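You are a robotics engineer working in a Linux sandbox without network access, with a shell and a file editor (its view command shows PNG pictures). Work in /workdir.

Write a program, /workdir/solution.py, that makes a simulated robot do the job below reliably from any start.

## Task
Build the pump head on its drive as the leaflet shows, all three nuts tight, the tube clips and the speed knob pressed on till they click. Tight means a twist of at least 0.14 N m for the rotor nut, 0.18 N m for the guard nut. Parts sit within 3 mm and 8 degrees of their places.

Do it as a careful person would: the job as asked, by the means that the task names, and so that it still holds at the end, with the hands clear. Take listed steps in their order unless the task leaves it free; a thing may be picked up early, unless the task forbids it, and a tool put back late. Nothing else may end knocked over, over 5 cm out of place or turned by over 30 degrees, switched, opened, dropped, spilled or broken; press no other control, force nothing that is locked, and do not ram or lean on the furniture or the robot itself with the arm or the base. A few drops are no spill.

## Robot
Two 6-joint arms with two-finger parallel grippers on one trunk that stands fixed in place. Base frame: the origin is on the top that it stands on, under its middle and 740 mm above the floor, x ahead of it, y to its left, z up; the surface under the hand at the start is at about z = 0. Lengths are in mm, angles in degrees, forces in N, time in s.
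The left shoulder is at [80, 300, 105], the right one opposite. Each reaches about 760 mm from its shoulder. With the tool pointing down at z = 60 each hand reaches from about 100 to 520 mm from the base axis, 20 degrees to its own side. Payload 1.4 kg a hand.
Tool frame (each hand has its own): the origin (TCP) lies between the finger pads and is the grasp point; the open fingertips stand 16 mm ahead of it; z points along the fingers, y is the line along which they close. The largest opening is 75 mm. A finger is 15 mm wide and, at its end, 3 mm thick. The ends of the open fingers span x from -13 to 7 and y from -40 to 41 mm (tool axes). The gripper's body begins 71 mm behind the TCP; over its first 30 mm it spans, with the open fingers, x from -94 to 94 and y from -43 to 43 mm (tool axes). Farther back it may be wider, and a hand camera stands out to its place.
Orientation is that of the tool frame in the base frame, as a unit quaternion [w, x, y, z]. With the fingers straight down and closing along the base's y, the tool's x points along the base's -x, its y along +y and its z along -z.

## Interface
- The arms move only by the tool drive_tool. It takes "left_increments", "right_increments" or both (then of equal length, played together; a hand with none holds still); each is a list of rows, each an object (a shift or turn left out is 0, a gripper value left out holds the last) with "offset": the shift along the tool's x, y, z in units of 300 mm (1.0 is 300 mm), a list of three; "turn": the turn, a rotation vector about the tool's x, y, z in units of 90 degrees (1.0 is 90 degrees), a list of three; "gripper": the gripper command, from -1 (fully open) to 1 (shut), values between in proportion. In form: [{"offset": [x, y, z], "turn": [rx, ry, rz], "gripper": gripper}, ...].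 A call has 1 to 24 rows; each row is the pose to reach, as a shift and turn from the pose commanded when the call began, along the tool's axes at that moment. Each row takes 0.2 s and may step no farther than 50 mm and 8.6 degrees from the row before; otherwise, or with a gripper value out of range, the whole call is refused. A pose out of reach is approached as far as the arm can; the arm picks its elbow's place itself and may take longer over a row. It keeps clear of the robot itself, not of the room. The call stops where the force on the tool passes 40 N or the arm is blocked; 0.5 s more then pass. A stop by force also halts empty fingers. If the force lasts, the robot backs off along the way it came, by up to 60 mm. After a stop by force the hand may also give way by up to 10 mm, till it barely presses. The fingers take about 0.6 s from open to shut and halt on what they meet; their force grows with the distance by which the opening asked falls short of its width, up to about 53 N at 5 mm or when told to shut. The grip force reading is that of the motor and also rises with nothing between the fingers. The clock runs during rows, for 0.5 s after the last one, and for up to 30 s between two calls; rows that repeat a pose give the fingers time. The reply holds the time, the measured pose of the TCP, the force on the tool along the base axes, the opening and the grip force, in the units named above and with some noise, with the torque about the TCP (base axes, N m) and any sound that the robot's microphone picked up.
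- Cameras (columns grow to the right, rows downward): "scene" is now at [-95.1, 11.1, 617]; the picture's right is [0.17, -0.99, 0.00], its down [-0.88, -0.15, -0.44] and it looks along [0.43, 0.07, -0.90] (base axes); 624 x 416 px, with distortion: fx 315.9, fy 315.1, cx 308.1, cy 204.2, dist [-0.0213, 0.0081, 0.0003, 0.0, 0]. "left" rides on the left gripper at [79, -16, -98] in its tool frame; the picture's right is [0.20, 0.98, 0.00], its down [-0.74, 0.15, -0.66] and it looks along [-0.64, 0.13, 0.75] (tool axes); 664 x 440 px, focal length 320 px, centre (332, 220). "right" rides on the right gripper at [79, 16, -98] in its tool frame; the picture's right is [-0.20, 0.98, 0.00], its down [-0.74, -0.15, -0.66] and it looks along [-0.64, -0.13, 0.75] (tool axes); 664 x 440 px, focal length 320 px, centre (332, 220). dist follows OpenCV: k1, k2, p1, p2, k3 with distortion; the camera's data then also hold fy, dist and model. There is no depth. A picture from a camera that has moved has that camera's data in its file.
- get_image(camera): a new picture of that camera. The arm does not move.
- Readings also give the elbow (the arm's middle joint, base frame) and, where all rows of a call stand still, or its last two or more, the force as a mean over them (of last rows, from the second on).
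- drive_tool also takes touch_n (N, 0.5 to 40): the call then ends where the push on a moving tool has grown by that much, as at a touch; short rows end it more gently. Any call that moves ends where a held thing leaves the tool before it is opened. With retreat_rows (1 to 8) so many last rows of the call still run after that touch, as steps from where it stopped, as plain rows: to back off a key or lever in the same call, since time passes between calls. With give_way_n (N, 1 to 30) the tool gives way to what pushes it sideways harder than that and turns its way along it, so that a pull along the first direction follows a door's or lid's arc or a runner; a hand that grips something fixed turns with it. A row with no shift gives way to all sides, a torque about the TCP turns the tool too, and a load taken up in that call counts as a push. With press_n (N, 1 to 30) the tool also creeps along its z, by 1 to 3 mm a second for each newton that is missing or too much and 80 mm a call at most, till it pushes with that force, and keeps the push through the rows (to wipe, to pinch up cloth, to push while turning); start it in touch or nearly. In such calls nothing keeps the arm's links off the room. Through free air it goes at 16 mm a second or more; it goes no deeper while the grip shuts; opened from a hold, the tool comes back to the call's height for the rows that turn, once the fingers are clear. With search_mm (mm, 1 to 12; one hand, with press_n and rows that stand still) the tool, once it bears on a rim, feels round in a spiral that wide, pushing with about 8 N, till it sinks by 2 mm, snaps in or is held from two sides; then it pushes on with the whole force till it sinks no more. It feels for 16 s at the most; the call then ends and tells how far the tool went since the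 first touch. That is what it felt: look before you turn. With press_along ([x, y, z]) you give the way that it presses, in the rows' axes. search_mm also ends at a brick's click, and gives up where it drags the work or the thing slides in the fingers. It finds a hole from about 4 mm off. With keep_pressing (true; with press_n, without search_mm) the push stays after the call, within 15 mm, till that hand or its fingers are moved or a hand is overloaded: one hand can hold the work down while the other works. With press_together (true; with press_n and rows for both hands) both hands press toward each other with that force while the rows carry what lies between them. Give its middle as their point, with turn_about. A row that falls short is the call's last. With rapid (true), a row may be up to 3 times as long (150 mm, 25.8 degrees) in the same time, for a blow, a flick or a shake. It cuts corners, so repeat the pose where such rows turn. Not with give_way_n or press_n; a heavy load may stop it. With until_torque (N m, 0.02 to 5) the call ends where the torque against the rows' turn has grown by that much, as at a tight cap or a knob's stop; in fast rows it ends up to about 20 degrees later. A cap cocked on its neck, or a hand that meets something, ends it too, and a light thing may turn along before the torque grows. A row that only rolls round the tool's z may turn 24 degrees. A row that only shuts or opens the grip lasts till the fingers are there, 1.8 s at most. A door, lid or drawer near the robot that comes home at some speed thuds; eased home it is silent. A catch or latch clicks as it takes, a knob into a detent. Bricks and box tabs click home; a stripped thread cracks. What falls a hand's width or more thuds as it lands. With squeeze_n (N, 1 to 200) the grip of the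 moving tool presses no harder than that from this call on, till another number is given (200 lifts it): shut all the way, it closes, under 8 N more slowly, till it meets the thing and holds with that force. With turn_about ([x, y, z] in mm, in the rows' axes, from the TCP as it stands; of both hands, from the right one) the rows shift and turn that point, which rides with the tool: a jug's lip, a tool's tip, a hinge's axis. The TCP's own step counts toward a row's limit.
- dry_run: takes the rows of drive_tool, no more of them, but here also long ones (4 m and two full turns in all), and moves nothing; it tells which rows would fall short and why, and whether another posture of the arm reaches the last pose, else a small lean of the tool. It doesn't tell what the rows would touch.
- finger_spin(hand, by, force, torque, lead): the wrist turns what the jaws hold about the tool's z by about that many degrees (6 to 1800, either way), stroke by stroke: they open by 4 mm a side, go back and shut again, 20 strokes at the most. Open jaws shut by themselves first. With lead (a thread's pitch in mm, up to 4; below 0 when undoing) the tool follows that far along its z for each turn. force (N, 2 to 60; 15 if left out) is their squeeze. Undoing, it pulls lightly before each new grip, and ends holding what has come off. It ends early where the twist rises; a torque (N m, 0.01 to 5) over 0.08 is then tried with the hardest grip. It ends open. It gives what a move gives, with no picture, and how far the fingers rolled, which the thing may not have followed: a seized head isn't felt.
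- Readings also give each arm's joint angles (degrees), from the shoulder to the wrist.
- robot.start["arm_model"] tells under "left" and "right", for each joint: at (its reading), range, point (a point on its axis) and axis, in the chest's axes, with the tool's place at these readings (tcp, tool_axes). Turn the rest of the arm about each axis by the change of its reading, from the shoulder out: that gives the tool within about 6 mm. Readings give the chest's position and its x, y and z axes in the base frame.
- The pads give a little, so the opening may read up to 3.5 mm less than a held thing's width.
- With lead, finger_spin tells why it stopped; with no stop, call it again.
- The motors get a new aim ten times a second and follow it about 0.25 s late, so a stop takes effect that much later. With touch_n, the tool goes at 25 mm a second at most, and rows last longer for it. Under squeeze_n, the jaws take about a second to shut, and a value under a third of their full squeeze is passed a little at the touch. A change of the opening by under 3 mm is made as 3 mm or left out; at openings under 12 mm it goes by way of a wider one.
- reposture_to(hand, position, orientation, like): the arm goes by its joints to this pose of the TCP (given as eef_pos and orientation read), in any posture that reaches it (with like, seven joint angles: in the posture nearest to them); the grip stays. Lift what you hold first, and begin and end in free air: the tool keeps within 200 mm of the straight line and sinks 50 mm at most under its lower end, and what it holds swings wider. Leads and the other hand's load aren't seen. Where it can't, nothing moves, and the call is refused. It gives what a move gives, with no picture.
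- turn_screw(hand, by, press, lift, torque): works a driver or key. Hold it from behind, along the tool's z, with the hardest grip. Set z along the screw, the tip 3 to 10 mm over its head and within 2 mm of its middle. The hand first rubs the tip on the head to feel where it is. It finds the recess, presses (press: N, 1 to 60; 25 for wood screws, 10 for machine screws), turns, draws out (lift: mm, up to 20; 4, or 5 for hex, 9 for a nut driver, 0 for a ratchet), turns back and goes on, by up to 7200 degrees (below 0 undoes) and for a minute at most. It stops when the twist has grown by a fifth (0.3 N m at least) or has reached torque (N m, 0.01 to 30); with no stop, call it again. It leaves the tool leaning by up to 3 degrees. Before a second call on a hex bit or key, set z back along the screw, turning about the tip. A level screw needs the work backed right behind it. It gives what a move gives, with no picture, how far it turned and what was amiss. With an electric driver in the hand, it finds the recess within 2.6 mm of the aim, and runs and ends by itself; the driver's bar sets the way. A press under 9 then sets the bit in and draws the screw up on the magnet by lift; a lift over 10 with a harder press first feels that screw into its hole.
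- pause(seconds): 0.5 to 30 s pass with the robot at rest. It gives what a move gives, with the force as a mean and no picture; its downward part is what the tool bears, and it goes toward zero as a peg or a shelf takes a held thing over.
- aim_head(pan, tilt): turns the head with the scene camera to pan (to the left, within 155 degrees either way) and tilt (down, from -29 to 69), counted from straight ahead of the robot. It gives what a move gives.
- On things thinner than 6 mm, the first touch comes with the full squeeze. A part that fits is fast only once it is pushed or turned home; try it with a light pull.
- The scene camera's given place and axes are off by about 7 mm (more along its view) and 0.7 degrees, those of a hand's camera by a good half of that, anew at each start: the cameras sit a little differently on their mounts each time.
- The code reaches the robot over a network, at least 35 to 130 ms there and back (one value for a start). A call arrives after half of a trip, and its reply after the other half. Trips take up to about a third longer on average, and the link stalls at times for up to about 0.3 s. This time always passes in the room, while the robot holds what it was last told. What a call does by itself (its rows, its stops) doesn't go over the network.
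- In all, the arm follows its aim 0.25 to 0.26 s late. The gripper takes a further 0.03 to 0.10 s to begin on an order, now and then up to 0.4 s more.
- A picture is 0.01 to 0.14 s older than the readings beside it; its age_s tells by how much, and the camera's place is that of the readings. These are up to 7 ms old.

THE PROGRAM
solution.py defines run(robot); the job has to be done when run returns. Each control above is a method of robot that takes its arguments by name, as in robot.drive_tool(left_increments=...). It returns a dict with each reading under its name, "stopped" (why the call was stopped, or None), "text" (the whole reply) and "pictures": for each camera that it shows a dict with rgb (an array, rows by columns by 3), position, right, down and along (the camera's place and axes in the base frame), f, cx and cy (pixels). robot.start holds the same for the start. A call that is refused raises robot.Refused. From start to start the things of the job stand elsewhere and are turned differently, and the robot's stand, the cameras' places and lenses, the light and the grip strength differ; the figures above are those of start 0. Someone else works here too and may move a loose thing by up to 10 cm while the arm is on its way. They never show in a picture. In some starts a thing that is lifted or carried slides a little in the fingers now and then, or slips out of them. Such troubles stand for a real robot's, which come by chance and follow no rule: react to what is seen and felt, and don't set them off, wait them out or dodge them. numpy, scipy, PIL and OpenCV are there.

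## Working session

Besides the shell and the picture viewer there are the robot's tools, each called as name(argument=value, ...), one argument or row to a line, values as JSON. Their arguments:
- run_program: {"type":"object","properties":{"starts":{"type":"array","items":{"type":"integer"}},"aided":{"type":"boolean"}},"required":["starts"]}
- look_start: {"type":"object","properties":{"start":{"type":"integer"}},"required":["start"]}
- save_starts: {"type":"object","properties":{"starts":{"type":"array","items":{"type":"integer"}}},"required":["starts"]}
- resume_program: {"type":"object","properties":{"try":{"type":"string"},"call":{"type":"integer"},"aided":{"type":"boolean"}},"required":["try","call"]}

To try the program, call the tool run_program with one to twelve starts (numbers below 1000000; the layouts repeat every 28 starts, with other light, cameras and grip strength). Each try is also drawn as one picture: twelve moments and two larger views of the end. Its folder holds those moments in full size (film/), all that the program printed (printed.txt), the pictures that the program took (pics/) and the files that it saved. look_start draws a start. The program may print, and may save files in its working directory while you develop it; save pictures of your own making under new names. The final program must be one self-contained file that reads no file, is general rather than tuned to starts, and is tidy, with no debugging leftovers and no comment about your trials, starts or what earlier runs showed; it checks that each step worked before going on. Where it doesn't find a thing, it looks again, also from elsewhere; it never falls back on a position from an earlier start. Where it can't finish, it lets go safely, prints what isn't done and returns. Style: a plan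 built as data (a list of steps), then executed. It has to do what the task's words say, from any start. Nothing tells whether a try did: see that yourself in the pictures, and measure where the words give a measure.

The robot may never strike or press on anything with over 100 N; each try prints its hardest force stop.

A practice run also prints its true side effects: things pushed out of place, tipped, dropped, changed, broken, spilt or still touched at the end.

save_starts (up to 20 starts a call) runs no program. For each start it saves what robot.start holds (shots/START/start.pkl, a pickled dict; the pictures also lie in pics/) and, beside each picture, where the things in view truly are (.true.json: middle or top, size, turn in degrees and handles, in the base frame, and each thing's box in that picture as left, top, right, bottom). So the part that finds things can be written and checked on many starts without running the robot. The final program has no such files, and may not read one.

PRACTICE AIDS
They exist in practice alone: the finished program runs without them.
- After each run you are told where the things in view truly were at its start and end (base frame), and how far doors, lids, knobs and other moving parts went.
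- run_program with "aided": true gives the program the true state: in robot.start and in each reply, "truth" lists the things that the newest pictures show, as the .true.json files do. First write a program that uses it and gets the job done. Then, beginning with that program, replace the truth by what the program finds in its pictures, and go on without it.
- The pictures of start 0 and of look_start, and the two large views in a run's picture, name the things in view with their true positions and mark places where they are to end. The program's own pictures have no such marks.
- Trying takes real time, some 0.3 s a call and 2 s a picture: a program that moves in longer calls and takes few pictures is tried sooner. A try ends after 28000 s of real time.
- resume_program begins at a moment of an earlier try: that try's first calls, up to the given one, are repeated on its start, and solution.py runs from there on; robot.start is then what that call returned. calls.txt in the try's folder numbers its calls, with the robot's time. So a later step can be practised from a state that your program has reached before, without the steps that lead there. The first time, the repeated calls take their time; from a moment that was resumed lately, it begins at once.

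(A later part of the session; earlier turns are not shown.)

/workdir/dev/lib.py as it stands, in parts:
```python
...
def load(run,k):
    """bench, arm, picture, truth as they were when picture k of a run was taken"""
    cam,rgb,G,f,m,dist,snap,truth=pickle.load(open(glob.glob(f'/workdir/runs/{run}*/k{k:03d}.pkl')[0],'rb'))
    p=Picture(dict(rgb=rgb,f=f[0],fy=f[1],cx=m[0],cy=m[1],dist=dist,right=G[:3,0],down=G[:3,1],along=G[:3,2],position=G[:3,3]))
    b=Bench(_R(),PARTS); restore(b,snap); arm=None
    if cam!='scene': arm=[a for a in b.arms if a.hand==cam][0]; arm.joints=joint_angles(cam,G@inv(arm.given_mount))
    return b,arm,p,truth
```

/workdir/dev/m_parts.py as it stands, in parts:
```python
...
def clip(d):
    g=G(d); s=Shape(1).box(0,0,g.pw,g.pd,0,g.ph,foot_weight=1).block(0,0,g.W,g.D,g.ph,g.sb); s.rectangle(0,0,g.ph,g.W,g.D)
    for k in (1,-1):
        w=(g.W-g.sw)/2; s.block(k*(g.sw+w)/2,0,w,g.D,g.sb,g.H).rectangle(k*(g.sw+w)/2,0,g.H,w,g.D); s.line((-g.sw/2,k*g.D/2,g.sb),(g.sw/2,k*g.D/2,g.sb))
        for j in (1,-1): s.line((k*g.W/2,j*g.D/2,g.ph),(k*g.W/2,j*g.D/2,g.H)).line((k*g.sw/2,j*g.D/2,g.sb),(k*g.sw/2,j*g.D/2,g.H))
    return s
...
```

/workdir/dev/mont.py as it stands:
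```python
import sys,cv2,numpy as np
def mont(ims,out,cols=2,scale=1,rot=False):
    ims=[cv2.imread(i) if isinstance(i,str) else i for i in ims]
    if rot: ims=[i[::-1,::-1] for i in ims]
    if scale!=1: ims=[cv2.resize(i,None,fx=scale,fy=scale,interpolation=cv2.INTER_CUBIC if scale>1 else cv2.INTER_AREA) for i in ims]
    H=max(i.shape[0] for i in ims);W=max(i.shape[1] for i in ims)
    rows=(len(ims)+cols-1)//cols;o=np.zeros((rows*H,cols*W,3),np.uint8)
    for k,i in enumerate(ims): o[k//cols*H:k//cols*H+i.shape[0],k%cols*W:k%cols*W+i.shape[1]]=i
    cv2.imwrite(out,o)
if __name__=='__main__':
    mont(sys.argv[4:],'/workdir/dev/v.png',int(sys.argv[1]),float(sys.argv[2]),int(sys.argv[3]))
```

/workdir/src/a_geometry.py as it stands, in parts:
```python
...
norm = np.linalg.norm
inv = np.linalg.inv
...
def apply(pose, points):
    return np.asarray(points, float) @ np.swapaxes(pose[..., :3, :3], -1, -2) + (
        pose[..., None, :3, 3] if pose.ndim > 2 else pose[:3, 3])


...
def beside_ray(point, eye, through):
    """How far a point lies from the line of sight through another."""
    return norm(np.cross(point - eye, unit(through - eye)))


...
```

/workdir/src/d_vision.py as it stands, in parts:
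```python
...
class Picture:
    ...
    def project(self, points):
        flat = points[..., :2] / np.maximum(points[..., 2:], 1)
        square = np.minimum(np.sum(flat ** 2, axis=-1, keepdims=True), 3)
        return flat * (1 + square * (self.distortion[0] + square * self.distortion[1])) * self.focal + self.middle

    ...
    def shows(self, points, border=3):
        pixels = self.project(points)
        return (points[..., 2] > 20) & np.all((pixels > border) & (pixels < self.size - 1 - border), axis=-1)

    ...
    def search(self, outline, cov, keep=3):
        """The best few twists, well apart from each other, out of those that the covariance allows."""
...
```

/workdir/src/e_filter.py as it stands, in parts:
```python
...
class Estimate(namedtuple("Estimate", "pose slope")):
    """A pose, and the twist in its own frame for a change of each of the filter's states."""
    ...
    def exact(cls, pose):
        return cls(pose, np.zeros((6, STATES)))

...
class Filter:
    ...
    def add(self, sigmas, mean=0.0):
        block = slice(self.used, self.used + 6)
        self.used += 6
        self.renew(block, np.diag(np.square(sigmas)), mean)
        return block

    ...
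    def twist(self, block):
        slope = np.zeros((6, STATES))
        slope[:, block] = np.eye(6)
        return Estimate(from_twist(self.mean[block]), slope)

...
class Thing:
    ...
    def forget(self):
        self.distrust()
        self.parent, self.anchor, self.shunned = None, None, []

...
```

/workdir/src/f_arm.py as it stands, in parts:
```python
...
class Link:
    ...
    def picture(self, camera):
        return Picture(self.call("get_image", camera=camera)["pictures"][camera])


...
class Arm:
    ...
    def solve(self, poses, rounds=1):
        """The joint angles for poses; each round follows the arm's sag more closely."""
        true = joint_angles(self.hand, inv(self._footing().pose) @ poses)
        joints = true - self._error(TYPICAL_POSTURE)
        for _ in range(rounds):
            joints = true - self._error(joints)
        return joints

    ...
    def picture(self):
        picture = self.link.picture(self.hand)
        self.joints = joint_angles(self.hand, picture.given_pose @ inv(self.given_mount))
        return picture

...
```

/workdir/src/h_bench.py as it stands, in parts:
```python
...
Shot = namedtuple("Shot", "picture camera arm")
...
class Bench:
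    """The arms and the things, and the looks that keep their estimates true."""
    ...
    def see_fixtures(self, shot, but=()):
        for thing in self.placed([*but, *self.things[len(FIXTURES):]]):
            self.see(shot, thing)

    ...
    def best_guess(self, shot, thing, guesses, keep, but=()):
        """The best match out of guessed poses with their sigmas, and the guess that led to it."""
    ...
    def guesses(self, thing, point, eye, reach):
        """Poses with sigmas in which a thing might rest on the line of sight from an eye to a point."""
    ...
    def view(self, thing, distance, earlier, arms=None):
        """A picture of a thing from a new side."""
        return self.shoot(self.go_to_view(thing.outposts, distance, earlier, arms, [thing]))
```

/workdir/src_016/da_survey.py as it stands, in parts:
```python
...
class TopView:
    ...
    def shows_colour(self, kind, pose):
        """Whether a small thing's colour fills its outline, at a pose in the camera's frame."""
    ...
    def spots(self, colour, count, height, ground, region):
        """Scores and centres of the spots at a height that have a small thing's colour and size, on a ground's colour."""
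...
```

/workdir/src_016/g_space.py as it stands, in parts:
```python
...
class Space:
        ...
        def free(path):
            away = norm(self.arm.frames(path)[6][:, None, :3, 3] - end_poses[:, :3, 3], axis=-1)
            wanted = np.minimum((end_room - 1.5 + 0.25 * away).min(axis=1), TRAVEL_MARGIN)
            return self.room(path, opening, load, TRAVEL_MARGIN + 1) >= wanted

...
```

```bash
cd /workdir && sed -n '/CHECKPOINT 3 /,/CHECKPOINT 2 /p' runs/018_start171/notes.txt | grep "identify\|search\|SETB" | cut -c1-190; sed -n '/CHECKPOINT 1 /,$p' runs/018_start171/notes.txt | grep "identify\|search\|SETB" | cut -c1-170; echo; sed -n '/CHECKPOINT 10 /,/CHECKPOINT 9 /p' runs/018_start210/notes.txt | grep "identify\|search\|SETB" | cut -c1-130
```

```text
[592 t809 p136]    identify guard nut 1 False [('guard nut 1', 0.4, 0.24, 0.86, -1), ('knob', 0.65, 0.52, 0.91, 1)] None [497.7 -42.4   9. ] tilt 0.0
[595 t812 p137]    identify guard nut 1 False [('guard nut 1', 0.56, 0.31, 0.88, 0), ('knob', 0.62, 0.59, 1.0, 0)] None [497.7 -42.4   9. ] tilt 0.0
[598 t814 p138]    identify guard nut 1 False [('guard nut 1', 0.36, 0.19, 0.95, 0), ('knob', 0.63, 0.59, 1.0, 0)] None [497.7 -42.4   9. ] tilt 0.0
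[601 t819 p139]    search guard nut 1:299,-93
[604 t823 p140]    identify guard nut 1 False [('guard nut 1', 0.57, 0.03, 1.0, 0), ('knob', 0.24, 0.13, 1.0, 0)] None [298.7 -93.3  14.2] tilt 0.0
[607 t827 p141]    identify guard nut 1 False [('guard nut 1', 0.55, 0.08, 1.0, 0), ('knob', 0.34, 0.2, 1.0, 0)] None [298.7 -93.3  14.2] tilt 0.0
[610 t831 p142]    identify guard nut 1 False [('guard nut 1', 0.59, 0.01, 0.96, 0), ('knob', 0.51, 0.01, 0.96, 0)] None [298.7 -93.3  14.2] tilt 0.0
[613 t837 p143]    search guard nut 1:307,-187
[616 t840 p144]    identify guard nut 1 False [('guard nut 1', 0.56, 0.03, 1.0, 0), ('knob', 0.23, 0.09, 1.0, 1)] None [ 306.6 -186.6   13.9] tilt 0.0
[619 t844 p145]    identify guard nut 1 False [('guard nut 1', 0.59, 0.01, 1.0, 0), ('knob', 0.45, 0.41, 0.95, 0)] None [ 306.6 -186.6   13.9] tilt 0.0
[622 t849 p146]    identify guard nut 1 False [('guard nut 1', 0.51, 0.04, 0.99, 0), ('knob', 0.24, 0.18, 0.85, 1)] None [ 306.6 -186.6   13.9] tilt 0.0
[625 t855 p147]    search guard nut 1:303,-138
[628 t858 p148]    identify guard nut 1 False [('guard nut 1', 0.58, 0.01, 1.0, 0), ('knob', 0.2, 0.04, 1.0, 1)] None [ 302.8 -138.4   13.8] tilt 0.0
[631 t863 p149]    identify guard nut 1 False [('guard nut 1', 0.55, 0.02, 0.84, 0), ('knob', 0.18, 0.06, 1.0, 1)] None [ 302.8 -138.4   13.8] tilt 0.0
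[634 t867 p150]    identify guard nut 1 False [('guard nut 1', 0.42, 0.05, 0.56, 0), ('knob', 0.27, 0.01, 0.56, 0)] None [ 302.8 -138.4   13.8] tilt 0.0
[637 t873 p151]    search guard nut 1:MISSING
[640 t879 p152]    search guard nut 1:438,-61
[645 t889 p153]    identify guard nut 1 False [('guard nut 1', 0.49, 0.02, 0.71, 0), ('knob', 0.21, 0.05, 0.84, 1)] None [438.1 -60.9  14.1] tilt 0.0
[648 t893 p154]    identify guard nut 1 False [('guard nut 1', 0.44, 0.07, 0.56, 0), ('knob', 0.43, 0.26, 0.48, 0)] None [438.1 -60.9  14.1] tilt 0.0
[651 t897 p155]    identify guard nut 1 False [('guard nut 1', 0.52, 0.12, 0.53, 0), ('knob', 0.74, 0.61, 0.69, 1)] None [438.1 -60.9  14.1] tilt 0.0
[654 t902 p156]    search guard nut 1:MISSING
[657 t908 p157]    search guard nut 1:MISSING
[660 t912 p158]    search guard nut 1:311,-323
[665 t919 p159]    identify guard nut 1 False [('guard nut 1', 0.52, 0.02, 1.0, 0), ('knob', 0.29, 0.16, 0.74, -1)] None [ 311.4 -323.     8.5] tilt 0.0
[669 t926 p160]    identify guard nut 1 False [('guard nut 1', 0.08, 0.05, 1.0, 0), ('knob', 0.12, 0.07, 0.84, 0)] None [ 311.4 -323.     8.5] tilt 0.0
[672 t932 p161]    identify guard nut 1 False [('guard nut 1', 0.53, 0.01, 1.0, 0), ('knob', 0.29, 0.03, 0.51, 1)] None [ 311.4 -323.     8.5] tilt 0.0
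[672 t932 p161] SETBACK the guard nut 1 was not found 
[676 t936 p162]    search guard nut 1:MISSING
[679 t940 p163]    search guard nut 1:348,66
[682 t943 p164]    identify guard nut 1 False [('guard nut 1', 0.53, 0.13, 1.0, 0), ('knob', 0.49, 0.38, 0.81, 0)] None [348.4  66.2 109.3] tilt 0.0
[687 t952 p165]    identify guard nut 1 False [('guard nut 1', 0.54, 0.32, 1.0, 0), ('knob', 0.52, 0.25, 1.0, 0)] None [348.4  66.2 109.3] tilt 0.0
[690 t956 p166]    identify guard nut 1 False [('guard nut 1', 0.52, 0.23, 1.0, 0), ('knob', 0.3, 0.13, 1.0, 1)] None [348.4  66.2 109.3] tilt 0.0
[693 t960 p167]    search guard nut 1:MISSING
[696 t964 p168]    search guard nut 1:415,240
[699 t967 p169]    identify guard nut 1 False [('guard nut 1', 0.41, 0.18, 1.0, 0), ('knob', 0.49, 0.35, 0.98, 0)] None [415.  239.5  10.1] tilt 0.0
[702 t970 p170]    identify guard nut 1 False [('guard nut 1', 0.28, 0.1, 1.0, 0), ('knob', 0.38, 0.24, 0.84, 0)] None [415.  239.5  10.1] tilt 0.0
[705 t974 p171]    identify guard nut 1 None [('guard nut 1', 0.71, 0.55, 0.54, 0), ('knob', 0.69, 0.64, 0.6, 0)] True [415.  239.5  10.1] tilt 0.0
[708 t980 p172]    search guard nut 1:MISSING
[711 t984 p173]    search guard nut 1:MISSING
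[714 t987 p174]    search guard nut 1:308,-61
[717 t991 p175]    identify guard nut 1 False [('guard nut 1', 0.57, 0.12, 0.84, 0), ('knob', 0.26, 0.21, 1.0, 0)] None [307.8 -60.6  10.1] tilt 0.0
[722 t1002 p176]    identify guard nut 1 False [('guard nut 1', 0.38, 0.05, 1.0, 0), ('knob', 0.57, 0.44, 0.7, 0)] None [307.8 -60.6  10.1] tilt 0.0
[725 t1006 p177]    identify guard nut 1 False [('guard nut 1', 0.38, 0.15, 0.73, 0), ('knob', 0.36, 0.23, 0.71, 0)] None [307.8 -60.6  10.1] tilt 0.0
[728 t1010 p178]    search guard nut 1:MISSING
[731 t1015 p179]    search guard nut 1:MISSING
[736 t1024 p180]    search guard nut 1:322,-14
[739 t1026 p181]    identify guard nut 1 False [('guard nut 1', 0.52, 0.06, 1.0, 0), ('knob', 0.25, 0.22, 0.69, 0)] None [321.9 -13.9   8.8] tilt 0.0
[742 t1030 p182]    identify guard nut 1 False [('guard nut 1', 0.52, 0.36, 1.0, 0), ('knob', 0.71, 0.46, 0.48, 0)] None [321.9 -13.9   8.8] tilt 0.0
[745 t1033 p183]    identify guard nut 1 False [('guard nut 1', 0.37, 0.0, 0.8, 0), ('knob', 0.24, 0.12, 0.62, 0)] None [321.9 -13.9   8.8] tilt 0.0
[748 t1038 p184]    search guard nut 1:MISSING
[751 t1043 p185]    search guard nut 1:407,-13
[754 t1046 p186]    identify guard nut 1 False [('guard nut 1', 0.34, 0.01, 1.0, 0), ('knob', 0.32, 0.26, 0.93, 0)] None [407.4 -13.2   8.8] tilt 0.0
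[757 t1049 p187]    identify guard nut 1 None [('guard nut 1', 0.49, 0.45, 0.57, 1), ('knob', 0.44, 0.05, 0.31, 1)] True [407.4 -13.2   8.8] tilt 0.0
[760 t1054 p188]    identify guard nut 1 False [('guard nut 1', 0.62, 0.01, 0.75, 0), ('knob', 0.51, 0.21, 0.23, 0)] None [407.4 -13.2   8.8] tilt 0.0
[763 t1058 p189]    search guard nut 1:MISSING
[766 t1063 p190]    search guard nut 1:367,-13
[769 t1064 p191]    identify guard nut 1 False [('guard nut 1', 0.49, 0.01, 0.97, 0), ('knob', 0.2, 0.1, 1.0, 1)] None [367.1 -13.4   9. ] tilt 0.0
[772 t1069 p192]    identify guard nut 1 True [('guard nut 1', 0.83, 0.69, 1.0, 1), ('knob', 0.69, 0.53, 1.0, 1)] True [382.4 -46.3   8. ] tilt 1.0
[1086 t1544 p241]    search knob:MISSING
[1089 t1548 p242]    search knob:466,-329
[1092 t1552 p243]    identify knob None [('knob', 0.53, 0.43, 0.58, 0)] None [ 465.8 -329.    13.1] tilt 0.0
[1095 t1556 p244]    identify knob None [('knob', 0.56, 0.12, 0.65, 0)] None [ 465.8 -329.    13.1] tilt 0.0
[1098 t1560 p245]    identify knob False [('knob', 0.0, 0.0, 0.0, 1)] None [ 465.8 -329.    13.1] tilt 0.0
[1101 t1564 p246]    identify knob False [('knob', 0.0, 0.0, 0.0, 1)] None [ 465.8 -329.    13.1] tilt 0.0
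[1104 t1567 p247]    search knob:MISSING
[1107 t1571 p248]    search knob:MISSING
[1110 t1575 p249]    search knob:MISSING
[1113 t1577 p250]    search knob:MISSING
[1116 t1578 p251]    search knob:MISSING
[1119 t1580 p252]    search knob:MISSING
[1124 t1588 p253]    search knob:232,-417
[1129 t1598 p254]    identify knob False [('knob', 0.28, 0.04, 1.0, 0)] None [ 232.  -416.7   10.8] tilt 0.0
[1133 t1607 p255]    identify knob False [('knob', 0.22, 0.14, 1.0, 1)] None [ 232.  -416.7   10.8] tilt 0.0
[1136 t1609 p256]    identify knob False [('knob', 0.22, 0.15, 1.0, 1)] None [ 232.  -416.7   10.8] tilt 0.0
[1139 t1612 p257]    search knob:51,193
[1144 t1617 p258]    identify knob None [('knob', 0.53, 0.1, 1.0, 0)] None [ 50.6 193.1  12.7] tilt 0.0
[1150 t1627 p259]    identify knob False [('knob', 0.21, 0.05, 1.0, 1)] None [ 50.6 193.1  12.7] tilt 0.0
[1153 t1629 p260]    identify knob False [('knob', 0.16, 0.03, 1.0, 1)] None [ 50.6 193.1  12.7] tilt 0.0
[1157 t1636 p261]    search knob:MISSING
[1160 t1640 p262]    search knob:MISSING
[1163 t1644 p263]    search knob:MISSING
[1166 t1646 p264]    search knob:MISSING
[1169 t1650 p265]    search knob:MISSING
[1174 t1657 p266]    search knob:MISSING
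[1177 t1659 p267]    search knob:MISSING
[1182 t1666 p268]    search knob:MISSING
[1188 t1676 p269]    search knob:MISSING
[1191 t1680 p270]    search knob:MISSING
[1196 t1688 p271]    search knob:MISSING
[1199 t1690 p272]    search knob:MISSING
[1204 t1699 p273]    search knob:MISSING
[1204 t1699 p273] SETBACK the knob is nowhere to be seen 
[1208 t1705 p274]    search knob:50,193
[1212 t1710 p275]    identify knob None [('knob', 0.52, 0.09, 1.0, 0)] None [ 50.2 193.   12.7] tilt 0.0
[1218 t1720 p276]    identify knob False [('knob', 0.22, 0.07, 1.0, 1)] None [ 50.2 193.   12.7] tilt 0.0
[1221 t1722 p277]    identify knob False [('knob', 0.23, 0.15, 1.0, 0)] None [ 50.2 193.   12.7] tilt 0.0
[1225 t1729 p278]    search knob:MISSING
[1228 t1735 p279]    search knob:500,-43
[1231 t1737 p280]    identify knob True [('knob', 0.68, 0.63, 0.95, 1)] True [501.3 -44.2  12.6] tilt 90.0

[194 t266 p46]    identify roller 4 False [('roller 4', 0.44, 0.03, 0.3, 0)] None [ 350.4 -130.1   11. ] tilt 0.0
[197 t270 p47]    identify roller 4 None [('roller 4', 0.67, 0.02, 0.25, 0)] None [ 350.4 -130.1   11. ] tilt 0.0
[200 t274 p48]    identify roller 4 False [('roller 4', 0.94, 0.0, 0.55, 0)] None [ 350.4 -130.1   11. ] tilt 0.0
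[203 t277 p49]    search roller 4:MISSING plate:366,172 track:471,354 red clip:480,-378 guard:220,9 guard nut 2:535,-312 knob:313,
[206 t284 p50]    search roller 4:360,76
[209 t287 p51]    identify roller 4 False [('roller 4', 0.36, 0.17, 0.69, 0)] None [360.   75.7  66.1] tilt 0.0
[212 t290 p52]    identify roller 4 False [('roller 4', 0.29, 0.07, 0.61, 0)] None [360.   75.7  66.1] tilt 0.0
[215 t294 p53]    identify roller 4 False [('roller 4', 0.38, 0.14, 0.48, 0)] None [360.   75.7  66.1] tilt 0.0
[218 t297 p54]    search roller 4:MISSING plate:365,172 track:469,355 red clip:479,-378 guard:219,9 guard nut 2:535,-312 knob:312,
[221 t304 p55]    search roller 4:431,-75
[226 t314 p56]    identify roller 4 False [('roller 4', 0.85, 0.0, 0.55, 0)] None [431.3 -75.5  10.9] tilt 0.0
[229 t317 p57]    identify roller 4 False [('roller 4', 0.45, 0.0, 1.0, 0)] None [431.3 -75.5  10.9] tilt 0.0
[235 t329 p58]    identify roller 4 None [('roller 4', 0.62, 0.14, 0.28, 0)] None [431.3 -75.5  10.9] tilt 0.0
[238 t334 p59]    search roller 4:MISSING plate:361,171 track:468,354 red clip:479,-378 guard:222,8 guard nut 2:533,-312 knob:320,
[241 t341 p60]    search roller 4:MISSING
[244 t345 p61]    search roller 4:MISSING
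[247 t347 p62]    search roller 4:385,-62
[250 t350 p63]    identify roller 4 False [('roller 4', 0.33, 0.28, 0.58, 0)] None [384.8 -61.7  65.4] tilt 0.0
[253 t352 p64]    identify roller 4 False [('roller 4', 0.45, 0.42, 0.8, 0)] None [384.8 -61.7  65.4] tilt 0.0
[256 t355 p65]    identify roller 4 False [('roller 4', 0.3, 0.06, 0.95, 0)] None [384.8 -61.7  65.4] tilt 0.0
[260 t362 p66]    search roller 4:MISSING plate:364,171 track:468,354 red clip:478,-378 guard:222,8 guard nut 2:533,-312 knob:284,
[263 t368 p67]    search roller 4:MISSING
[268 t377 p68]    search roller 4:393,72
[271 t380 p69]    identify roller 4 False [('roller 4', 0.26, 0.15, 1.0, 0)] None [393.2  72.5  64. ] tilt 0.0
[274 t383 p70]    identify roller 4 False [('roller 4', 0.46, 0.4, 0.95, 0)] None [393.2  72.5  64. ] tilt 0.0
[277 t386 p71]    identify roller 4 False [('roller 4', 0.32, 0.21, 1.0, 0)] None [393.2  72.5  64. ] tilt 0.0
[281 t393 p72]    search roller 4:MISSING plate:369,173 track:467,354 red clip:479,-378 guard:218,9 guard nut 2:533,-312 knob:320,
[284 t400 p73]    search roller 4:MISSING
[287 t402 p74]    search roller 4:433,-30
[290 t404 p75]    identify roller 4 None [('roller 4', 0.58, 0.05, 0.28, 0)] None [433.2 -29.6  10.9] tilt 0.0
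[295 t415 p76]    identify roller 4 None [('roller 4', 0.63, 0.04, 0.12, 0)] None [433.2 -29.6  10.9] tilt 0.0
[298 t418 p77]    identify roller 4 False [('roller 4', 0.23, 0.15, 0.69, 0)] None [433.2 -29.6  10.9] tilt 0.0
[298 t418 p77] SETBACK the roller 4 was not found 
[302 t421 p78]    identify roller 4 False [('roller 4', 0.5, 0.01, 0.52, 0)] None [433.2 -29.6  10.9] tilt 0.0
[308 t434 p79]    identify roller 4 None [('roller 4', 0.61, 0.07, 0.27, 0)] None [433.2 -29.6  10.9] tilt 0.0
[313 t445 p80]    identify roller 4 None [('roller 4', 0.61, 0.55, 0.83, 0)] True [433.2 -29.6  10.9] tilt 0.0
[317 t453 p81]    identify roller 4 False [('roller 4', 0.52, 0.01, 0.56, 0)] None [433.2 -29.6  10.9] tilt 0.0
[320 t457 p82]    search roller 4:MISSING plate:369,173 track:467,354 red clip:478,-379 guard:222,9 guard nut 2:532,-312 knob:311,
[323 t464 p83]    search roller 4:434,-117
[328 t473 p84]    identify roller 4 False [('roller 4', 0.95, 0.0, 0.56, 0)] None [ 434.2 -116.9   11. ] tilt 0.0
[332 t480 p85]    identify roller 4 False [('roller 4', 0.82, 0.13, 0.55, 0)] None [ 434.2 -116.9   11. ] tilt 0.0
[335 t482 p86]    identify roller 4 False [('roller 4', 0.69, 0.5, 1.0, 0)] False [ 434.2 -116.9   11. ] tilt 0.0
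[338 t488 p87]    search roller 4:MISSING plate:364,171 track:468,354 red clip:478,-378 guard:222,8 guard nut 2:534,-312 knob:284,
[341 t495 p88]    search roller 4:435,-150
[346 t503 p89]    identify roller 4 False [('roller 4', 0.42, 0.36, 0.91, 0)] None [ 434.6 -149.9   11.1] tilt 0.0
[350 t511 p90]    identify roller 4 False [('roller 4', 0.44, 0.41, 1.0, 0)] None [ 434.6 -149.9   11.1] tilt 0.0
[353 t513 p91]    identify roller 4 False [('roller 4', 0.4, 0.25, 0.69, 0)] None [ 434.6 -149.9   11.1] tilt 0.0
[356 t519 p92]    search roller 4:MISSING plate:364,171 track:467,353 red clip:479,-378 guard:218,9 guard nut 2:534,-312 knob:312,
[359 t526 p93]    search roller 4:MISSING
[364 t536 p94]    search roller 4:MISSING
[367 t538 p95]    search roller 4:MISSING
[372 t547 p96]    search roller 4:MISSING
[375 t550 p97]    search roller 4:285,51
[378 t552 p98]    identify roller 4 False [('roller 4', 0.6, 0.3, 1.0, 0)] None [285.4  51.   66.2] tilt 0.0
[383 t562 p99]    identify roller 4 False [('roller 4', 0.38, 0.13, 1.0, 0)] None [285.4  51.   66.2] tilt 0.0
[386 t564 p100]    identify roller 4 True [('roller 4', 0.86, 0.82, 1.0, 0)] True [274.7 -40.5   8.6] tilt 1.0
[386 t564 p100]    identify guard None [('guard', 0.96, 0.96, 0.2, 0)] None [217.9   8.5  14.1] tilt 0.0
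```

```bash
cd /workdir && grep "identify knob\|identify guard nut 2\|knob:" runs/018_start171/notes.txt | head -12 | cut -c1-60,130-420 | sed 's/  */ /g' | cut -c1-260; grep "identify knob\|identify guard nut" runs/018_start171/notes.txt | head -4 | cut -c1-200; grep "p24[01]\]" runs/018_start171/notes.txt | cut -c1-200 | tail -8; python - <<'EOF'
import cv2,numpy as np
ims=[cv2.imread(f'runs/018_start{s}/o{k:03d}.jpg')[100:660,250:1050] for s,k in ((171,139),(210,49))]
cv2.imwrite('dev/v.png',np.hstack(ims))
EOF
```

```text
[7 t10 p3] search drive:373,115 leaflet:592,53 board:392,ller 3:240,-184 roller 4:MISSING plate:399,529 rotor nut:497,-195 track:243,341 blue clip:173,-144 red clip:496,-254 guard:239,151 guard nut 1:564,-193 guard nut 2:510,-42 knob:389,-46
[36 t51 p12] search rotor:436,290 roller 1:438,-286 rolle:480,-194 track:242,340 blue clip:168,-142 red clip:480,-253 guard:238,150 guard nut 1:498,-42 guard nut 2:555,-195 knob:384,-47
[155 t204 p39] identify knob True [('guard nut 2', 0.73, 6] tilt 180.0
[274 t356 p71] identify guard nut 2 True [('knob', 0.58, 2 8. ] tilt 0.0
[921 t1301 p214] identify guard nut 2 True [('knob', 0.5291.6 7.7] tilt 1.0
[1086 t1544 p241] search knob:MISSING
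[1089 t1548 p242] search knob:466,-329
[1092 t1552 p243] identify knob None [('knob', 0.53, 0.43
[1095 t1556 p244] identify knob None [('knob', 0.56, 0.12
[1098 t1560 p245] identify knob False [('knob', 0.0, 0.0,
[1101 t1564 p246] identify knob False [('knob', 0.0, 0.0,
[1104 t1567 p247] search knob:MISSING
[155 t204 p39]    identify knob True [('guard nut 2', 0.73, 0.62, 0.82, 1), ('knob', 0.76, 0.63, 0.74, 1)] True [378.9 -43.4   9.6] tilt 180.0
[274 t356 p71]    identify guard nut 2 True [('knob', 0.58, 0.52, 1.0, 1), ('guard nut 2', 0.8, 0.76, 1.0, 1)] True [ 553.2 -192.2    8. ] tilt 0.0
[592 t809 p136]    identify guard nut 1 False [('guard nut 1', 0.4, 0.24, 0.86, -1), ('knob', 0.65, 0.52, 0.91, 1)] None [497.7 -42.4   9. ] tilt 0.0
[595 t812 p137]    identify guard nut 1 False [('guard nut 1', 0.56, 0.31, 0.88, 0), ('knob', 0.62, 0.59, 1.0, 0)] None [497.7 -42.4   9. ] tilt 0.0
[1081 t1538 p240]    see l guard nut 2 True 0.7 0.96 [-0.4  0.  -0.   0.  -0.1 -0. ]
[1081 t1538 p240] height -0.65
[1083 t1541 p240] CHECKPOINT 1 1083 cpu 135
[1086 t1544 p241]    see h drive True 0.61 0.52 [-0.5  0.2  0.3 -0.   0.  -0. ]
[1086 t1544 p241]    see h leaflet True 0.67 1.0 [-0.8  0.8 -0.5  0.   0.1 -0. ]
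[1086 t1544 p241]    see h board True 0.76 1.0 [-0.4  0.1  0.3 -0.  -0.   0. ]
[1086 t1544 p241]    see h rack True 0.66 1.0 [-0.6 -0.3  0.5  0.   0.   0. ]
[1086 t1544 p241]    search knob:MISSING
```

View /workdir/dev/v.png

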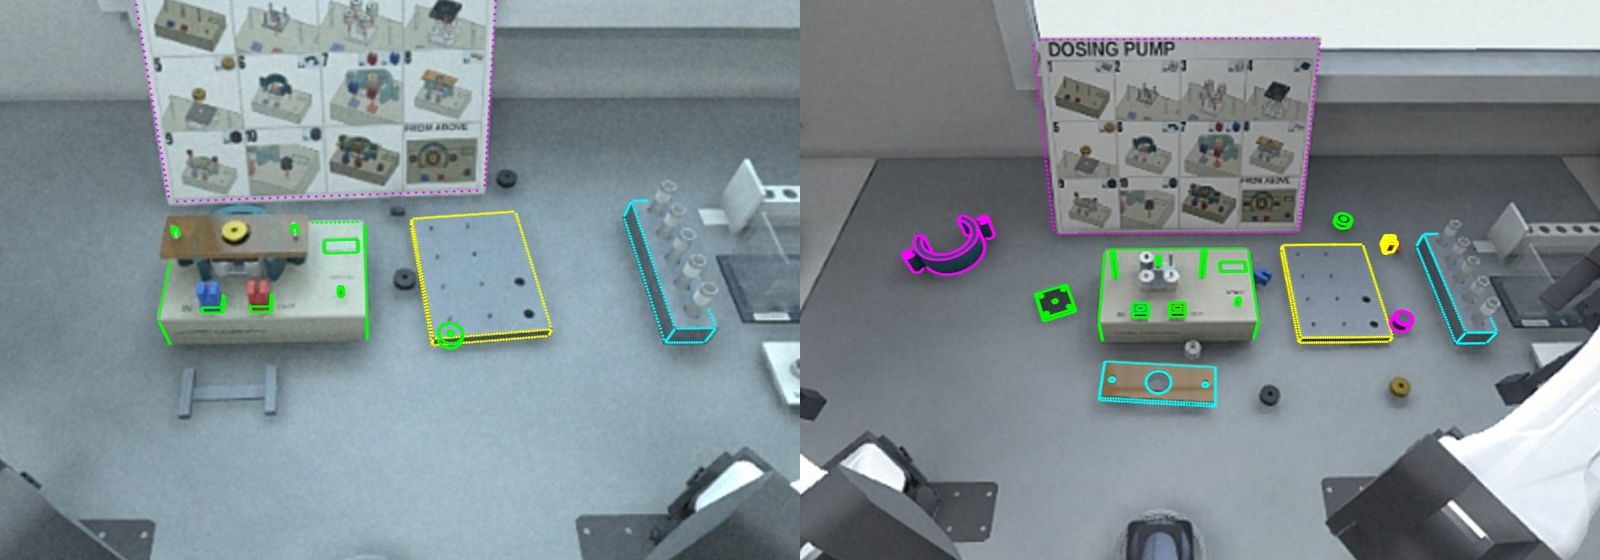

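```bash
cd /workdir/dev && cat > t_ld.py <<'EOF'
from lib import *
import re,lib
lib.note=lambda *a:None
COL={'roller':'white','rotor nut':'brass','guard nut':'black','speed knob':'black','blue tube clip':'blue','red tube clip':'red'}
rows=[]; vis=[]
def find_small(self,shot,view,things,level,ground,region):
    kind,eye=things[0].kind,view.eye[:3,3]
    tr=[np.array(x['centre'])+OFF for x in T if COL.get(x['name'])==kind.colour and x['centre'][2]<50]
    hit=set()
    for score,point in view.spots(kind.colour,len(things)+7,level+15,ground,region):
        if score<0.04: continue
        match=self.best_guess(shot,things[0],self.guesses(things[0],point,eye,4),3)[0]
        if not match: continue
        d=[beside_ray(c,eye,point) for c in tr]; ok=bool(d) and min(d)<15
        if ok: hit.add(int(np.argmin(d)))
        centre=apply(view.eye@match.pose,kind.shape.centre)
        rows.append((run,k,bool(shot.arm),kind.colour,level,ok,score,match.quality,match.weakest,match.share,norm(point-eye),beside_ray(centre,eye,point),view.shows_colour(kind,match.pose),min(d,default=99)))
    if not level:
        for i,c in enumerate(tr):
            l=apply(inv(view.eye),c)
            if shot.picture.shows(l,12) and (norm(l)<400 or not shot.arm): vis.append((run,k,bool(shot.arm),kind.colour,i in hit,c,bool(view.uncovered[tuple(shot.picture.project(l).astype(int)[::-1])]),bool(view.free[tuple(shot.picture.project(l).astype(int)[::-1])])))
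Bench.find_small=find_small; Bench.find_large=lambda *a:None
for f in sorted(glob.glob('/workdir/runs/01[568]*/notes.txt'))[int(sys.argv[1])::2]:
    run=f.split('/')[-2]; L=open(f).read().split('\n')
    ks=[int(m.group(1)) for l in L if (m:=re.match(r"\[\d+ t\d+ p(\d+)\]\s+search",l))]
    ids=sorted({int(m.group(1)) for l in L if (m:=re.match(r"\[\d+ t\d+ p(\d+)\]\s+identify",l))})
    ks=[k for k in ks if k>8]
    for k in ks[:1]+ks[1::max(len(ks)//4,1)][:4]+ids[1:12:3]:
        try: b,arm,p,_=load(run,k); T=load(run,k+1)[3] if 0 else _
        except Exception: continue
        shot=Shot(p,arm.camera,arm) if arm else Shot(p,lambda: Estimate.exact(p.given_pose)@b.filter.twist(b.head_mount),None)
        dr=[x for x in load(run,ks[0])[3] if x['name']=='pump drive']
        if not b.drive.known or not dr or any(a.held for a in b.arms): continue
        b.see_fixtures(shot)
        OFF=(b.drive.centre-dr[0]['centre'])*(1,1,0)
        for t in b.things:
            t.sighting=None
            if t.small and not t.parent: t.forget()
        b.search(shot)
pickle.dump((rows,vis),open(f'ld{sys.argv[1]}.pkl','wb'))
EOF
(timeout 570 python t_ld.py 0 > /tmp/a0.txt 2>&1 & timeout 570 python t_ld.py 1 > /tmp/a1.txt 2>&1; wait); tail -3 /tmp/a0.txt /tmp/a1.txt; ls -la ld?.pkl
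```

```text
tail: option used in invalid context -- 3
ls: cannot access 'ld?.pkl': No such file or directory
```

```bash
cd /workdir/dev && cat /tmp/a0.txt | tail -n 3; sed -i "s|^pickle.dump((rows,vis)|    pickle.dump((rows,vis)|" t_ld.py && (OMP_NUM_THREADS=1 OPENBLAS_NUM_THREADS=1 timeout 1500 python t_ld.py 0 > /tmp/a0.txt 2>&1 & OMP_NUM_THREADS=1 OPENBLAS_NUM_THREADS=1 timeout 1500 python t_ld.py 1 > /tmp/a1.txt 2>&1; wait); ls -la ld?.pkl
```

```text
-rw-r--r-- 1 agent agent 712620 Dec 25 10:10 ld0.pkl
-rw-r--r-- 1 agent agent 690230 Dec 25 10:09 ld1.pkl
```

```bash
cd /workdir/dev && cat > t_ld2.py <<'EOF'
import pickle,numpy as np
np.set_printoptions(precision=2,suppress=True,linewidth=170)
R=[];V=[]
for i in (0,1): r,v=pickle.load(open(f'/workdir/dev/ld{i}.pkl','rb')); R+=r; V+=v
VIV=('brass','blue','red')
def fit(X,y):
    w=np.zeros(X.shape[1])
    for _ in range(30):
        p=1/(1+np.exp(-X@w)); w+=np.linalg.solve((X*(p*(1-p))[:,None]).T@X+.05*np.eye(len(w)),X.T@(y-p)-.05*w)
    return w
def pr(s,y,N):
    o=np.argsort(-s); fp=np.cumsum(~y[o]); tp=np.cumsum(y[o]); return [int(tp[fp<=n].max(initial=0)) for n in N]
for hand in (False,True):
  for grp in (('white',),('black',),VIV):
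    r=[x for x in R if x[2]==hand and x[3] in grp and (x[5] or x[13]>28) and (not hand or x[10]<450)]
    y=np.array([x[5] for x in r]); A=np.array([x[6:13] for x in r],float); sc,q,wk,sh,dist,off,col=A.T
    old=sc*np.clip(q/.5,.8*(grp==VIV),1)**2
    v=[x for x in V if x[2]==hand and x[3] in grp and x[6]]
    X=np.c_[np.log(sc),q,wk,col,off<9,sh,np.ones(len(r))]; w=fit(X,y)
    X2=np.c_[np.log(sc),wk,col,np.ones(len(r))]; w2=fit(X2,y)
    N=(1,3,10,30,100)
    print('hand' if hand else 'head',grp,'visible',len(v),'free',sum(x[7] for x in v),'cand hit',sum(x[4] for x in v),'n',len(r),'true',y.sum(),'old@.2 tp/fp',(y&(old>.2)).sum(),(~y&(old>.2)).sum())
    print('   old',pr(old,y,N),'new',pr(X@w,y,N),w,'small',pr(X2@w2,y,N),w2)
EOF
python t_ld2.py
```

```text
head ('white',) visible 237 free 214 cand hit 229 n 1412 true 258 old@.2 tp/fp 229 110
   old [213, 214, 216, 220, 228] new [187, 203, 212, 229, 229] [ 1.61  3.65  6.82 -3.1   0.64  3.2  -3.1 ] small [34, 134, 207, 228, 234] [ 1.8   9.92 -0.96 -0.96]
head ('black',) visible 271 free 265 cand hit 265 n 1163 true 307 old@.2 tp/fp 280 395
   old [144, 159, 206, 224, 241] new [257, 260, 274, 277, 290] [  1.33  -2.58  12.37   2.03  -2.18   9.25 -10.1 ] small [212, 228, 263, 270, 278] [ 1.43 10.68  1.25 -3.27]
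head ('brass', 'blue', 'red') visible 231 free 224 cand hit 231 n 1896 true 396 old@.2 tp/fp 252 7
   old [223, 243, 254, 293, 336] new [212, 241, 253, 342, 386] [ 3.06 -7.76  9.38  1.06 -2.27  5.05  3.33] small [210, 232, 262, 315, 353] [2.47 2.55 2.06 2.77]
hand ('white',) visible 96 free 88 cand hit 90 n 898 true 111 old@.2 tp/fp 86 38
   old [70, 70, 73, 84, 91] new [88, 88, 92, 98, 102] [ 1.52  0.97  8.53  0.66 -0.23  2.05 -4.51] small [76, 83, 89, 97, 103] [ 1.5   9.27  0.85 -3.1 ]
hand ('black',) visible 55 free 53 cand hit 52 n 1242 true 132 old@.2 tp/fp 105 320
   old [15, 19, 25, 38, 67] new [59, 62, 86, 112, 123] [ 1.77 -6.16 14.18  3.64 -0.32  0.72 -3.68] small [46, 53, 74, 108, 123] [ 1.61 10.75  3.74 -5.78]
hand ('brass', 'blue', 'red') visible 86 free 85 cand hit 83 n 1207 true 195 old@.2 tp/fp 102 8
   old [82, 93, 105, 132, 167] new [132, 143, 155, 173, 186] [ 1.78 -3.75  9.84  3.01 -0.48  0.55 -0.89] small [107, 137, 152, 169, 184] [ 1.68  7.39  3.05 -2.12]
```

```bash
cd /workdir/dev && cat > t_ld3.py <<'EOF'
exec(open('t_ld2.py').read().split('for hand in')[0])
for name,F in dict(a=lambda sc,q,wk,sh,col,viv: sc*np.exp(6*(np.maximum(wk,.3*viv)-.45))*sh**2,
                   b=lambda sc,q,wk,sh,col,viv: sc*np.exp(7*(np.clip(wk,.35*viv,.7)-.45))*sh*(.5+.5*col),
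                   c=lambda sc,q,wk,sh,col,viv: sc*np.exp(7*(np.clip(wk,.35*viv,.7)-.45))*sh).items():
  print(name)
  for hand in (False,True):
    for grp in (('white',),('black',),VIV):
      r=[x for x in R if x[2]==hand and x[3] in grp and (x[5] or x[13]>28) and (not hand or x[10]<450) and (x[4]==0 or not x[5])]
      y=np.array([x[5] for x in r]); sc,q,wk,sh,dist,off,col=np.array([x[6:13] for x in r],float).T
      s=F(sc,q,wk,sh,col,grp==VIV); old=sc*np.clip(q/.5,.8*(grp==VIV),1)**2
      print('  ','hand' if hand else 'head',grp[0],y.sum(),'old',f'{(y&(old>.2)).sum()}/{(~y&(old>.2)).sum()}',*[f'{t}:{(y&(s>t)).sum()}/{(~y&(s>t)).sum()}' for t in (.4,.25,.15,.1,.06,.03)])
EOF
python t_ld3.py
```

```text
a
   head white 240 old 219/110 0.4:201/1 0.25:208/5 0.15:218/16 0.1:219/33 0.06:219/69 0.03:219/234
   head black 301 old 280/395 0.4:235/0 0.25:261/0 0.15:266/11 0.1:270/28 0.06:278/64 0.03:297/198
   head brass 386 old 245/7 0.4:105/0 0.25:195/1 0.15:239/7 0.1:269/21 0.06:310/42 0.03:372/135
   hand white 103 old 82/38 0.4:73/0 0.25:84/0 0.15:88/7 0.1:92/16 0.06:93/32 0.03:95/74
   hand black 129 old 103/320 0.4:51/1 0.25:60/2 0.15:79/8 0.1:88/22 0.06:103/64 0.03:115/204
   hand brass 192 old 101/8 0.4:90/0 0.25:107/0 0.15:120/5 0.1:132/16 0.06:151/30 0.03:164/101
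b
   head white 240 old 219/110 0.4:200/1 0.25:205/10 0.15:216/19 0.1:219/33 0.06:219/62 0.03:219/137
   head black 301 old 280/395 0.4:232/1 0.25:259/2 0.15:264/12 0.1:268/24 0.06:274/45 0.03:282/133
   head brass 386 old 245/7 0.4:107/0 0.25:210/1 0.15:250/7 0.1:284/22 0.06:321/42 0.03:355/80
   hand white 103 old 82/38 0.4:78/0 0.25:85/4 0.15:89/13 0.1:91/22 0.06:93/37 0.03:96/67
   hand black 129 old 103/320 0.4:57/0 0.25:64/0 0.15:82/10 0.1:99/20 0.06:110/49 0.03:121/133
   hand brass 192 old 101/8 0.4:104/0 0.25:118/0 0.15:130/6 0.1:142/13 0.06:158/32 0.03:176/116
c
   head white 240 old 219/110 0.4:200/1 0.25:205/10 0.15:216/19 0.1:219/33 0.06:219/62 0.03:219/137
   head black 301 old 280/395 0.4:232/1 0.25:259/2 0.15:264/12 0.1:268/25 0.06:274/46 0.03:282/134
   head brass 386 old 245/7 0.4:107/0 0.25:210/1 0.15:251/7 0.1:284/29 0.06:336/52 0.03:379/299
   hand white 103 old 82/38 0.4:78/0 0.25:85/4 0.15:89/13 0.1:91/22 0.06:93/37 0.03:96/69
   hand black 129 old 103/320 0.4:57/0 0.25:64/1 0.15:82/15 0.1:99/31 0.06:110/67 0.03:121/164
   hand brass 192 old 101/8 0.4:104/0 0.25:119/0 0.15:130/10 0.1:142/23 0.06:159/48 0.03:178/192
```

```bash
cd /workdir && sed -n '/CHECKPOINT 5 /,/SETBACK/p' runs/018_start206/notes.txt | grep "leg\|miss\|down 4\|SETB" | cut -c1-130 | awk '/miss/{m=$0;next}{if(m)print m; m=""; print}'; echo; sed -n '/CHECKPOINT 9 /,/CHECKPOINT 8 /p' runs/018_start168/notes.txt | grep "leg\|identify\|SETB\|search\|cost" | cut -c1-170; grep -h -B6 "SETBACK the fingers came" runs/018_start168/notes.txt | grep -v " see " | cut -c1-170
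```

```text
[529 t821 p120] leg right (20, (0, 0, 20), 60, 4) 0 7 0 [337.87  48.36  56.3 ]
[550 t853 p126] miss [-0.36 -0.4   0.78 -0.04  0.27 -0.92]
[553 t861 p126] down 4 [-0.08  0.45 -2.12  0.9   0.21 -0.3 ] [-2.3, -1.1, 2.6]
[578 t895 p134] miss [-0.13 -0.46 -0.47  0.04  0.38 -5.57]
[581 t903 p134] down 4 [ 0.62  0.47 -0.63  1.22 -0.22 -0.1 ] [-1.6, -1.8, 2.3]
[604 t934 p142] miss [-0.3  -0.29  0.77 -2.72  0.62  1.31]
[607 t943 p142] down 4 [ 1.    3.73 -0.33  1.71  0.56 -0.91] [-0.9, -0.9, 2.4]
[617 t953 p146] miss [-0.24  0.12  1.23  0.2   0.11 -0.06]
[620 t962 p146] down 4 [ 0.02  1.36 -1.05  0.98 -0.06  0.01] [-3.1, -0.5, 3.2]
[630 t974 p150] miss [ 0.15  0.03 -0.51  0.13  0.16 -0.04]
[633 t983 p150] down 4 [-0.98  0.94 -1.23  1.01  0.24 -0.6 ] [-3.1, 0.4, 2.7]
[640 t991 p152] miss [ 0.26  0.27 -0.15  0.12  0.22  0.11]
[643 t1000 p152] down 4 [ 0.71  0.22 -2.37  0.76  0.17 -0.35] [-2.3, -0.7, 3.0]
[655 t1013 p156] miss [ 0.09  0.5   0.2  -0.02  0.38  0.17]
[658 t1022 p156] down 4 [ 0.18 -1.13 -1.91  0.9   0.31 -0.4 ] [-2.1, -1.2, 2.4]
[677 t1046 p164] miss [ 0.26  0.22  0.61  0.12 -0.03  0.06]
[680 t1055 p164] down 4 [-4.7   8.14 -0.11  1.76  1.72 -1.  ] [0.6, -1.1, 1.3]
[681 t1056 p164] SETBACK the red clip did not go onto its seat 

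[299 t451 p73]    identify plate True [('plate', 0.87, 0.73, 1.0, 0)] None [129.6 214.4   3.4] tilt 0.0
[299 t451 p73] cost 37.0
[299 t451 p73] leg right (50, (0, 0, np.float64(7.178119462962505)), 40, 1.5) 0 7 0 [359.58  23.44  81.93]
[313 t467 p75] SETBACK the plate has slipped out of the fingers 
[317 t470 p76]    identify plate False [('plate', 0.25, 0.15, 1.0, 0)] None [359.5  24.1 142.4] tilt 0.0
[322 t479 p77]    identify plate False [('plate', 0.28, 0.14, 0.13, 0)] None [359.5  24.1 142.4] tilt 0.0
[325 t482 p78]    identify plate False [('plate', 0.43, 0.26, 1.0, 0)] None [359.5  24.1 142.4] tilt 0.0
[328 t486 p79]    search plate:MISSING rotor nut:350,-225 track:411,379 blue clip:212,-216 red clip:218,-80 guard:241,74 guard nut 1:202,-169 guard nut 2:414,-299 knob:19
[331 t493 p80]    search plate:MISSING
[336 t503 p81]    search plate:261,33
[341 t512 p82]    identify plate False [('plate', 0.32, 0.12, 0.93, 0)] None [261.5  33.3   4. ] tilt 0.0
[344 t514 p83]    identify plate False [('plate', 0.44, 0.06, 0.34, 0)] None [261.4  33.3   4. ] tilt 0.0
[347 t520 p84]    identify plate True [('plate', 0.51, 0.09, 0.61, 0)] None [273.5  27.6   3.7] tilt 1.0
[347 t520 p84]    identify red clip None [None] None [217.7 -80.3   9.7] tilt 0.0
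[347 t520 p84]    identify guard True [('guard', 0.63, 0.38, 0.94, 0)] None [242.5  74.9  13.9] tilt 0.0
[347 t520 p84]    identify knob True [('guard nut 2', 0.64, 0.54, 0.9, -1), ('knob', 0.79, 0.71, 0.88, 1)] True [197.9   3.    9.7] tilt 0.0
[347 t520 p84] cost inf
[347 t520 p84] SETBACK no grasp brings the plate to its seat 
[354 t540 p85]    identify plate False [('plate', 0.39, 0.1, 0.39, 0)] None [273.4  27.5   3.7] tilt 1.0
[359 t549 p86]    identify plate None [('plate', 0.53, 0.01, 0.22, 0)] None [273.4  27.5   3.7] tilt 1.0
[364 t558 p87]    identify plate False [('plate', 0.38, 0.11, 0.1, 0)] None [273.4  27.5   3.7] tilt 1.0
[367 t564 p88]    search plate:253,-31 rotor nut:350,-225 track:411,379 blue clip:212,-216 red clip:217,-80 guard nut 1:203,-169 guard nut 2:415,-299
[370 t570 p89]    identify plate True [('plate', 0.79, 0.66, 1.0, 0)] None [258.6 -31.5   3.7] tilt 1.0
[370 t570 p89]    identify red clip True [('red clip', 0.8, 0.69, 1.0, 0)] True [221.1 -79.7   7.7] tilt 90.0
[370 t570 p89] cost 126.0
[370 t570 p89] leg right (50, (0, 0, np.float64(7.979288880273357)), 50, 1.5) 0 1.5 0 [358.66  23.21  81.93]
[245 t373 p60]    identify roller 4 True [('roller 4', 0.72, 0.65, 0.65, 0)] True [475.  -42.9   8.5] tilt 1.0
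[245 t373 p60] cost 33.0
[245 t373 p60] leg right (22, (0, 0, 10), 20, 1.5) 0 7 0 [377.16  40.7   62.95]
[256 t387 p62] closed in [-3.04 -0.88 -8.58 -0.06 -0.36  0.26] [0.3, -0.1, 5.4]
[256 t387 p62] SETBACK the fingers came down on something near the roller 4 
```

```bash
cd /workdir && python - <<'EOF'
import glob,re,collections
C=collections.defaultdict(list)
for f in sorted(glob.glob('runs/01[68]*/notes.txt')):
    n=0; tilt=None; cur=None
    for l in open(f):
        if m:=re.search(r"\] leg \w+ \(([\d.]+), \(.*\), (-?\d+), ",l): tilt=int(m.group(2)); w=m.group(1); n=0
        if 'down 0' in l: n+=1
        if m:=re.search(r"misfit ([a-z ]+?)( \d)? \[",l):
            if n: C[m.group(1)].append((n,tilt,w)); n=0
        if 'did not go onto' in l: C['FAIL'].append((n,tilt,w,f[5:17]))
for k,v in C.items(): print(k,dict(sorted(collections.Counter(x[0] for x in v).items())), [x for x in v if x[0]>2] if 'clip' in k or k=='FAIL' else '')
EOF
```

```text
rotor {1: 22} 
roller {1: 85, 2: 2, 3: 1} 
plate {1: 22} 
rotor nut {1: 22} 
track {1: 22} 
blue clip {1: 17, 2: 2, 3: 2, 4: 1} [(3, 70, '20'), (3, 65, '20'), (4, -45, '20')]
red clip {1: 8, 2: 4, 3: 7, 4: 3} [(4, -45, '20'), (3, 65, '20'), (3, 60, '20'), (3, 65, '20'), (4, -55, '20'), (4, -45, '20'), (3, 60, '20'), (3, 70, '20'), (3, 70, '20'), (3, 65, '20')]
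guard {1: 22} 
guard nut {1: 42, 4: 1} 
knob {1: 20} 
FAIL {8: 1} [(8, 60, '20', '018_start206')]
```

```bash
cd /workdir && python - <<'EOF'
import glob,re,collections,numpy as np,pickle
C=collections.defaultdict(list)
for f in sorted(glob.glob('runs/018*/notes.txt')):
    for l in open(f):
        if m:=re.search(r"identify (rotor|plate|track|guard) True \[\('\w+', ([\d.]+), ([\d.]+), ([\d.]+)",l): C[m.group(1)].append(float(m.group(3)))
for k,v in C.items(): print(k,len(v),sorted(v)[:7])
L=pickle.load(open('runs/018_start176/log.pkl','rb')); o=[]
for n,k,r in L:
    if n=='drive_tool' and 'squeeze_n' in k:
        h='left' if 'left_increments' in k else 'right'
        if k[h+'_increments'][0]['gripper']==1: o.append((k['squeeze_n'],r[h+'_opening']))
print(sorted(set((a,round(b*2)/2) for a,b in o)))
L=pickle.load(open('runs/016_start171/log.pkl','rb'))
print(sorted({r[h+'_opening'] for n,k,r in L if 'left_opening' in r for h in('left','right') if r[h+'_opening']<6}))
EOF
```

```text
rotor 12 [0.58, 0.59, 0.61, 0.61, 0.62, 0.69, 0.69]
plate 17 [0.09, 0.63, 0.66, 0.7, 0.71, 0.71, 0.72]
guard 17 [0.38, 0.48, 0.49, 0.5, 0.54, 0.56, 0.62]
track 15 [0.66, 0.66, 0.67, 0.73, 0.74, 0.75, 0.76]
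[(10, 25.0), (10, 25.5), (10, 26.0), (10, 26.5), (20, 20.0), (20, 20.5), (20, 21.0), (20, 26.0), (25, 19.5), (25, 25.0), (30, 49.5), (35, 49.0), (40, 55.5), (45, 34.0), (200, 24.0), (200, 25.0), (200, 26.0)]
[0.0]
```

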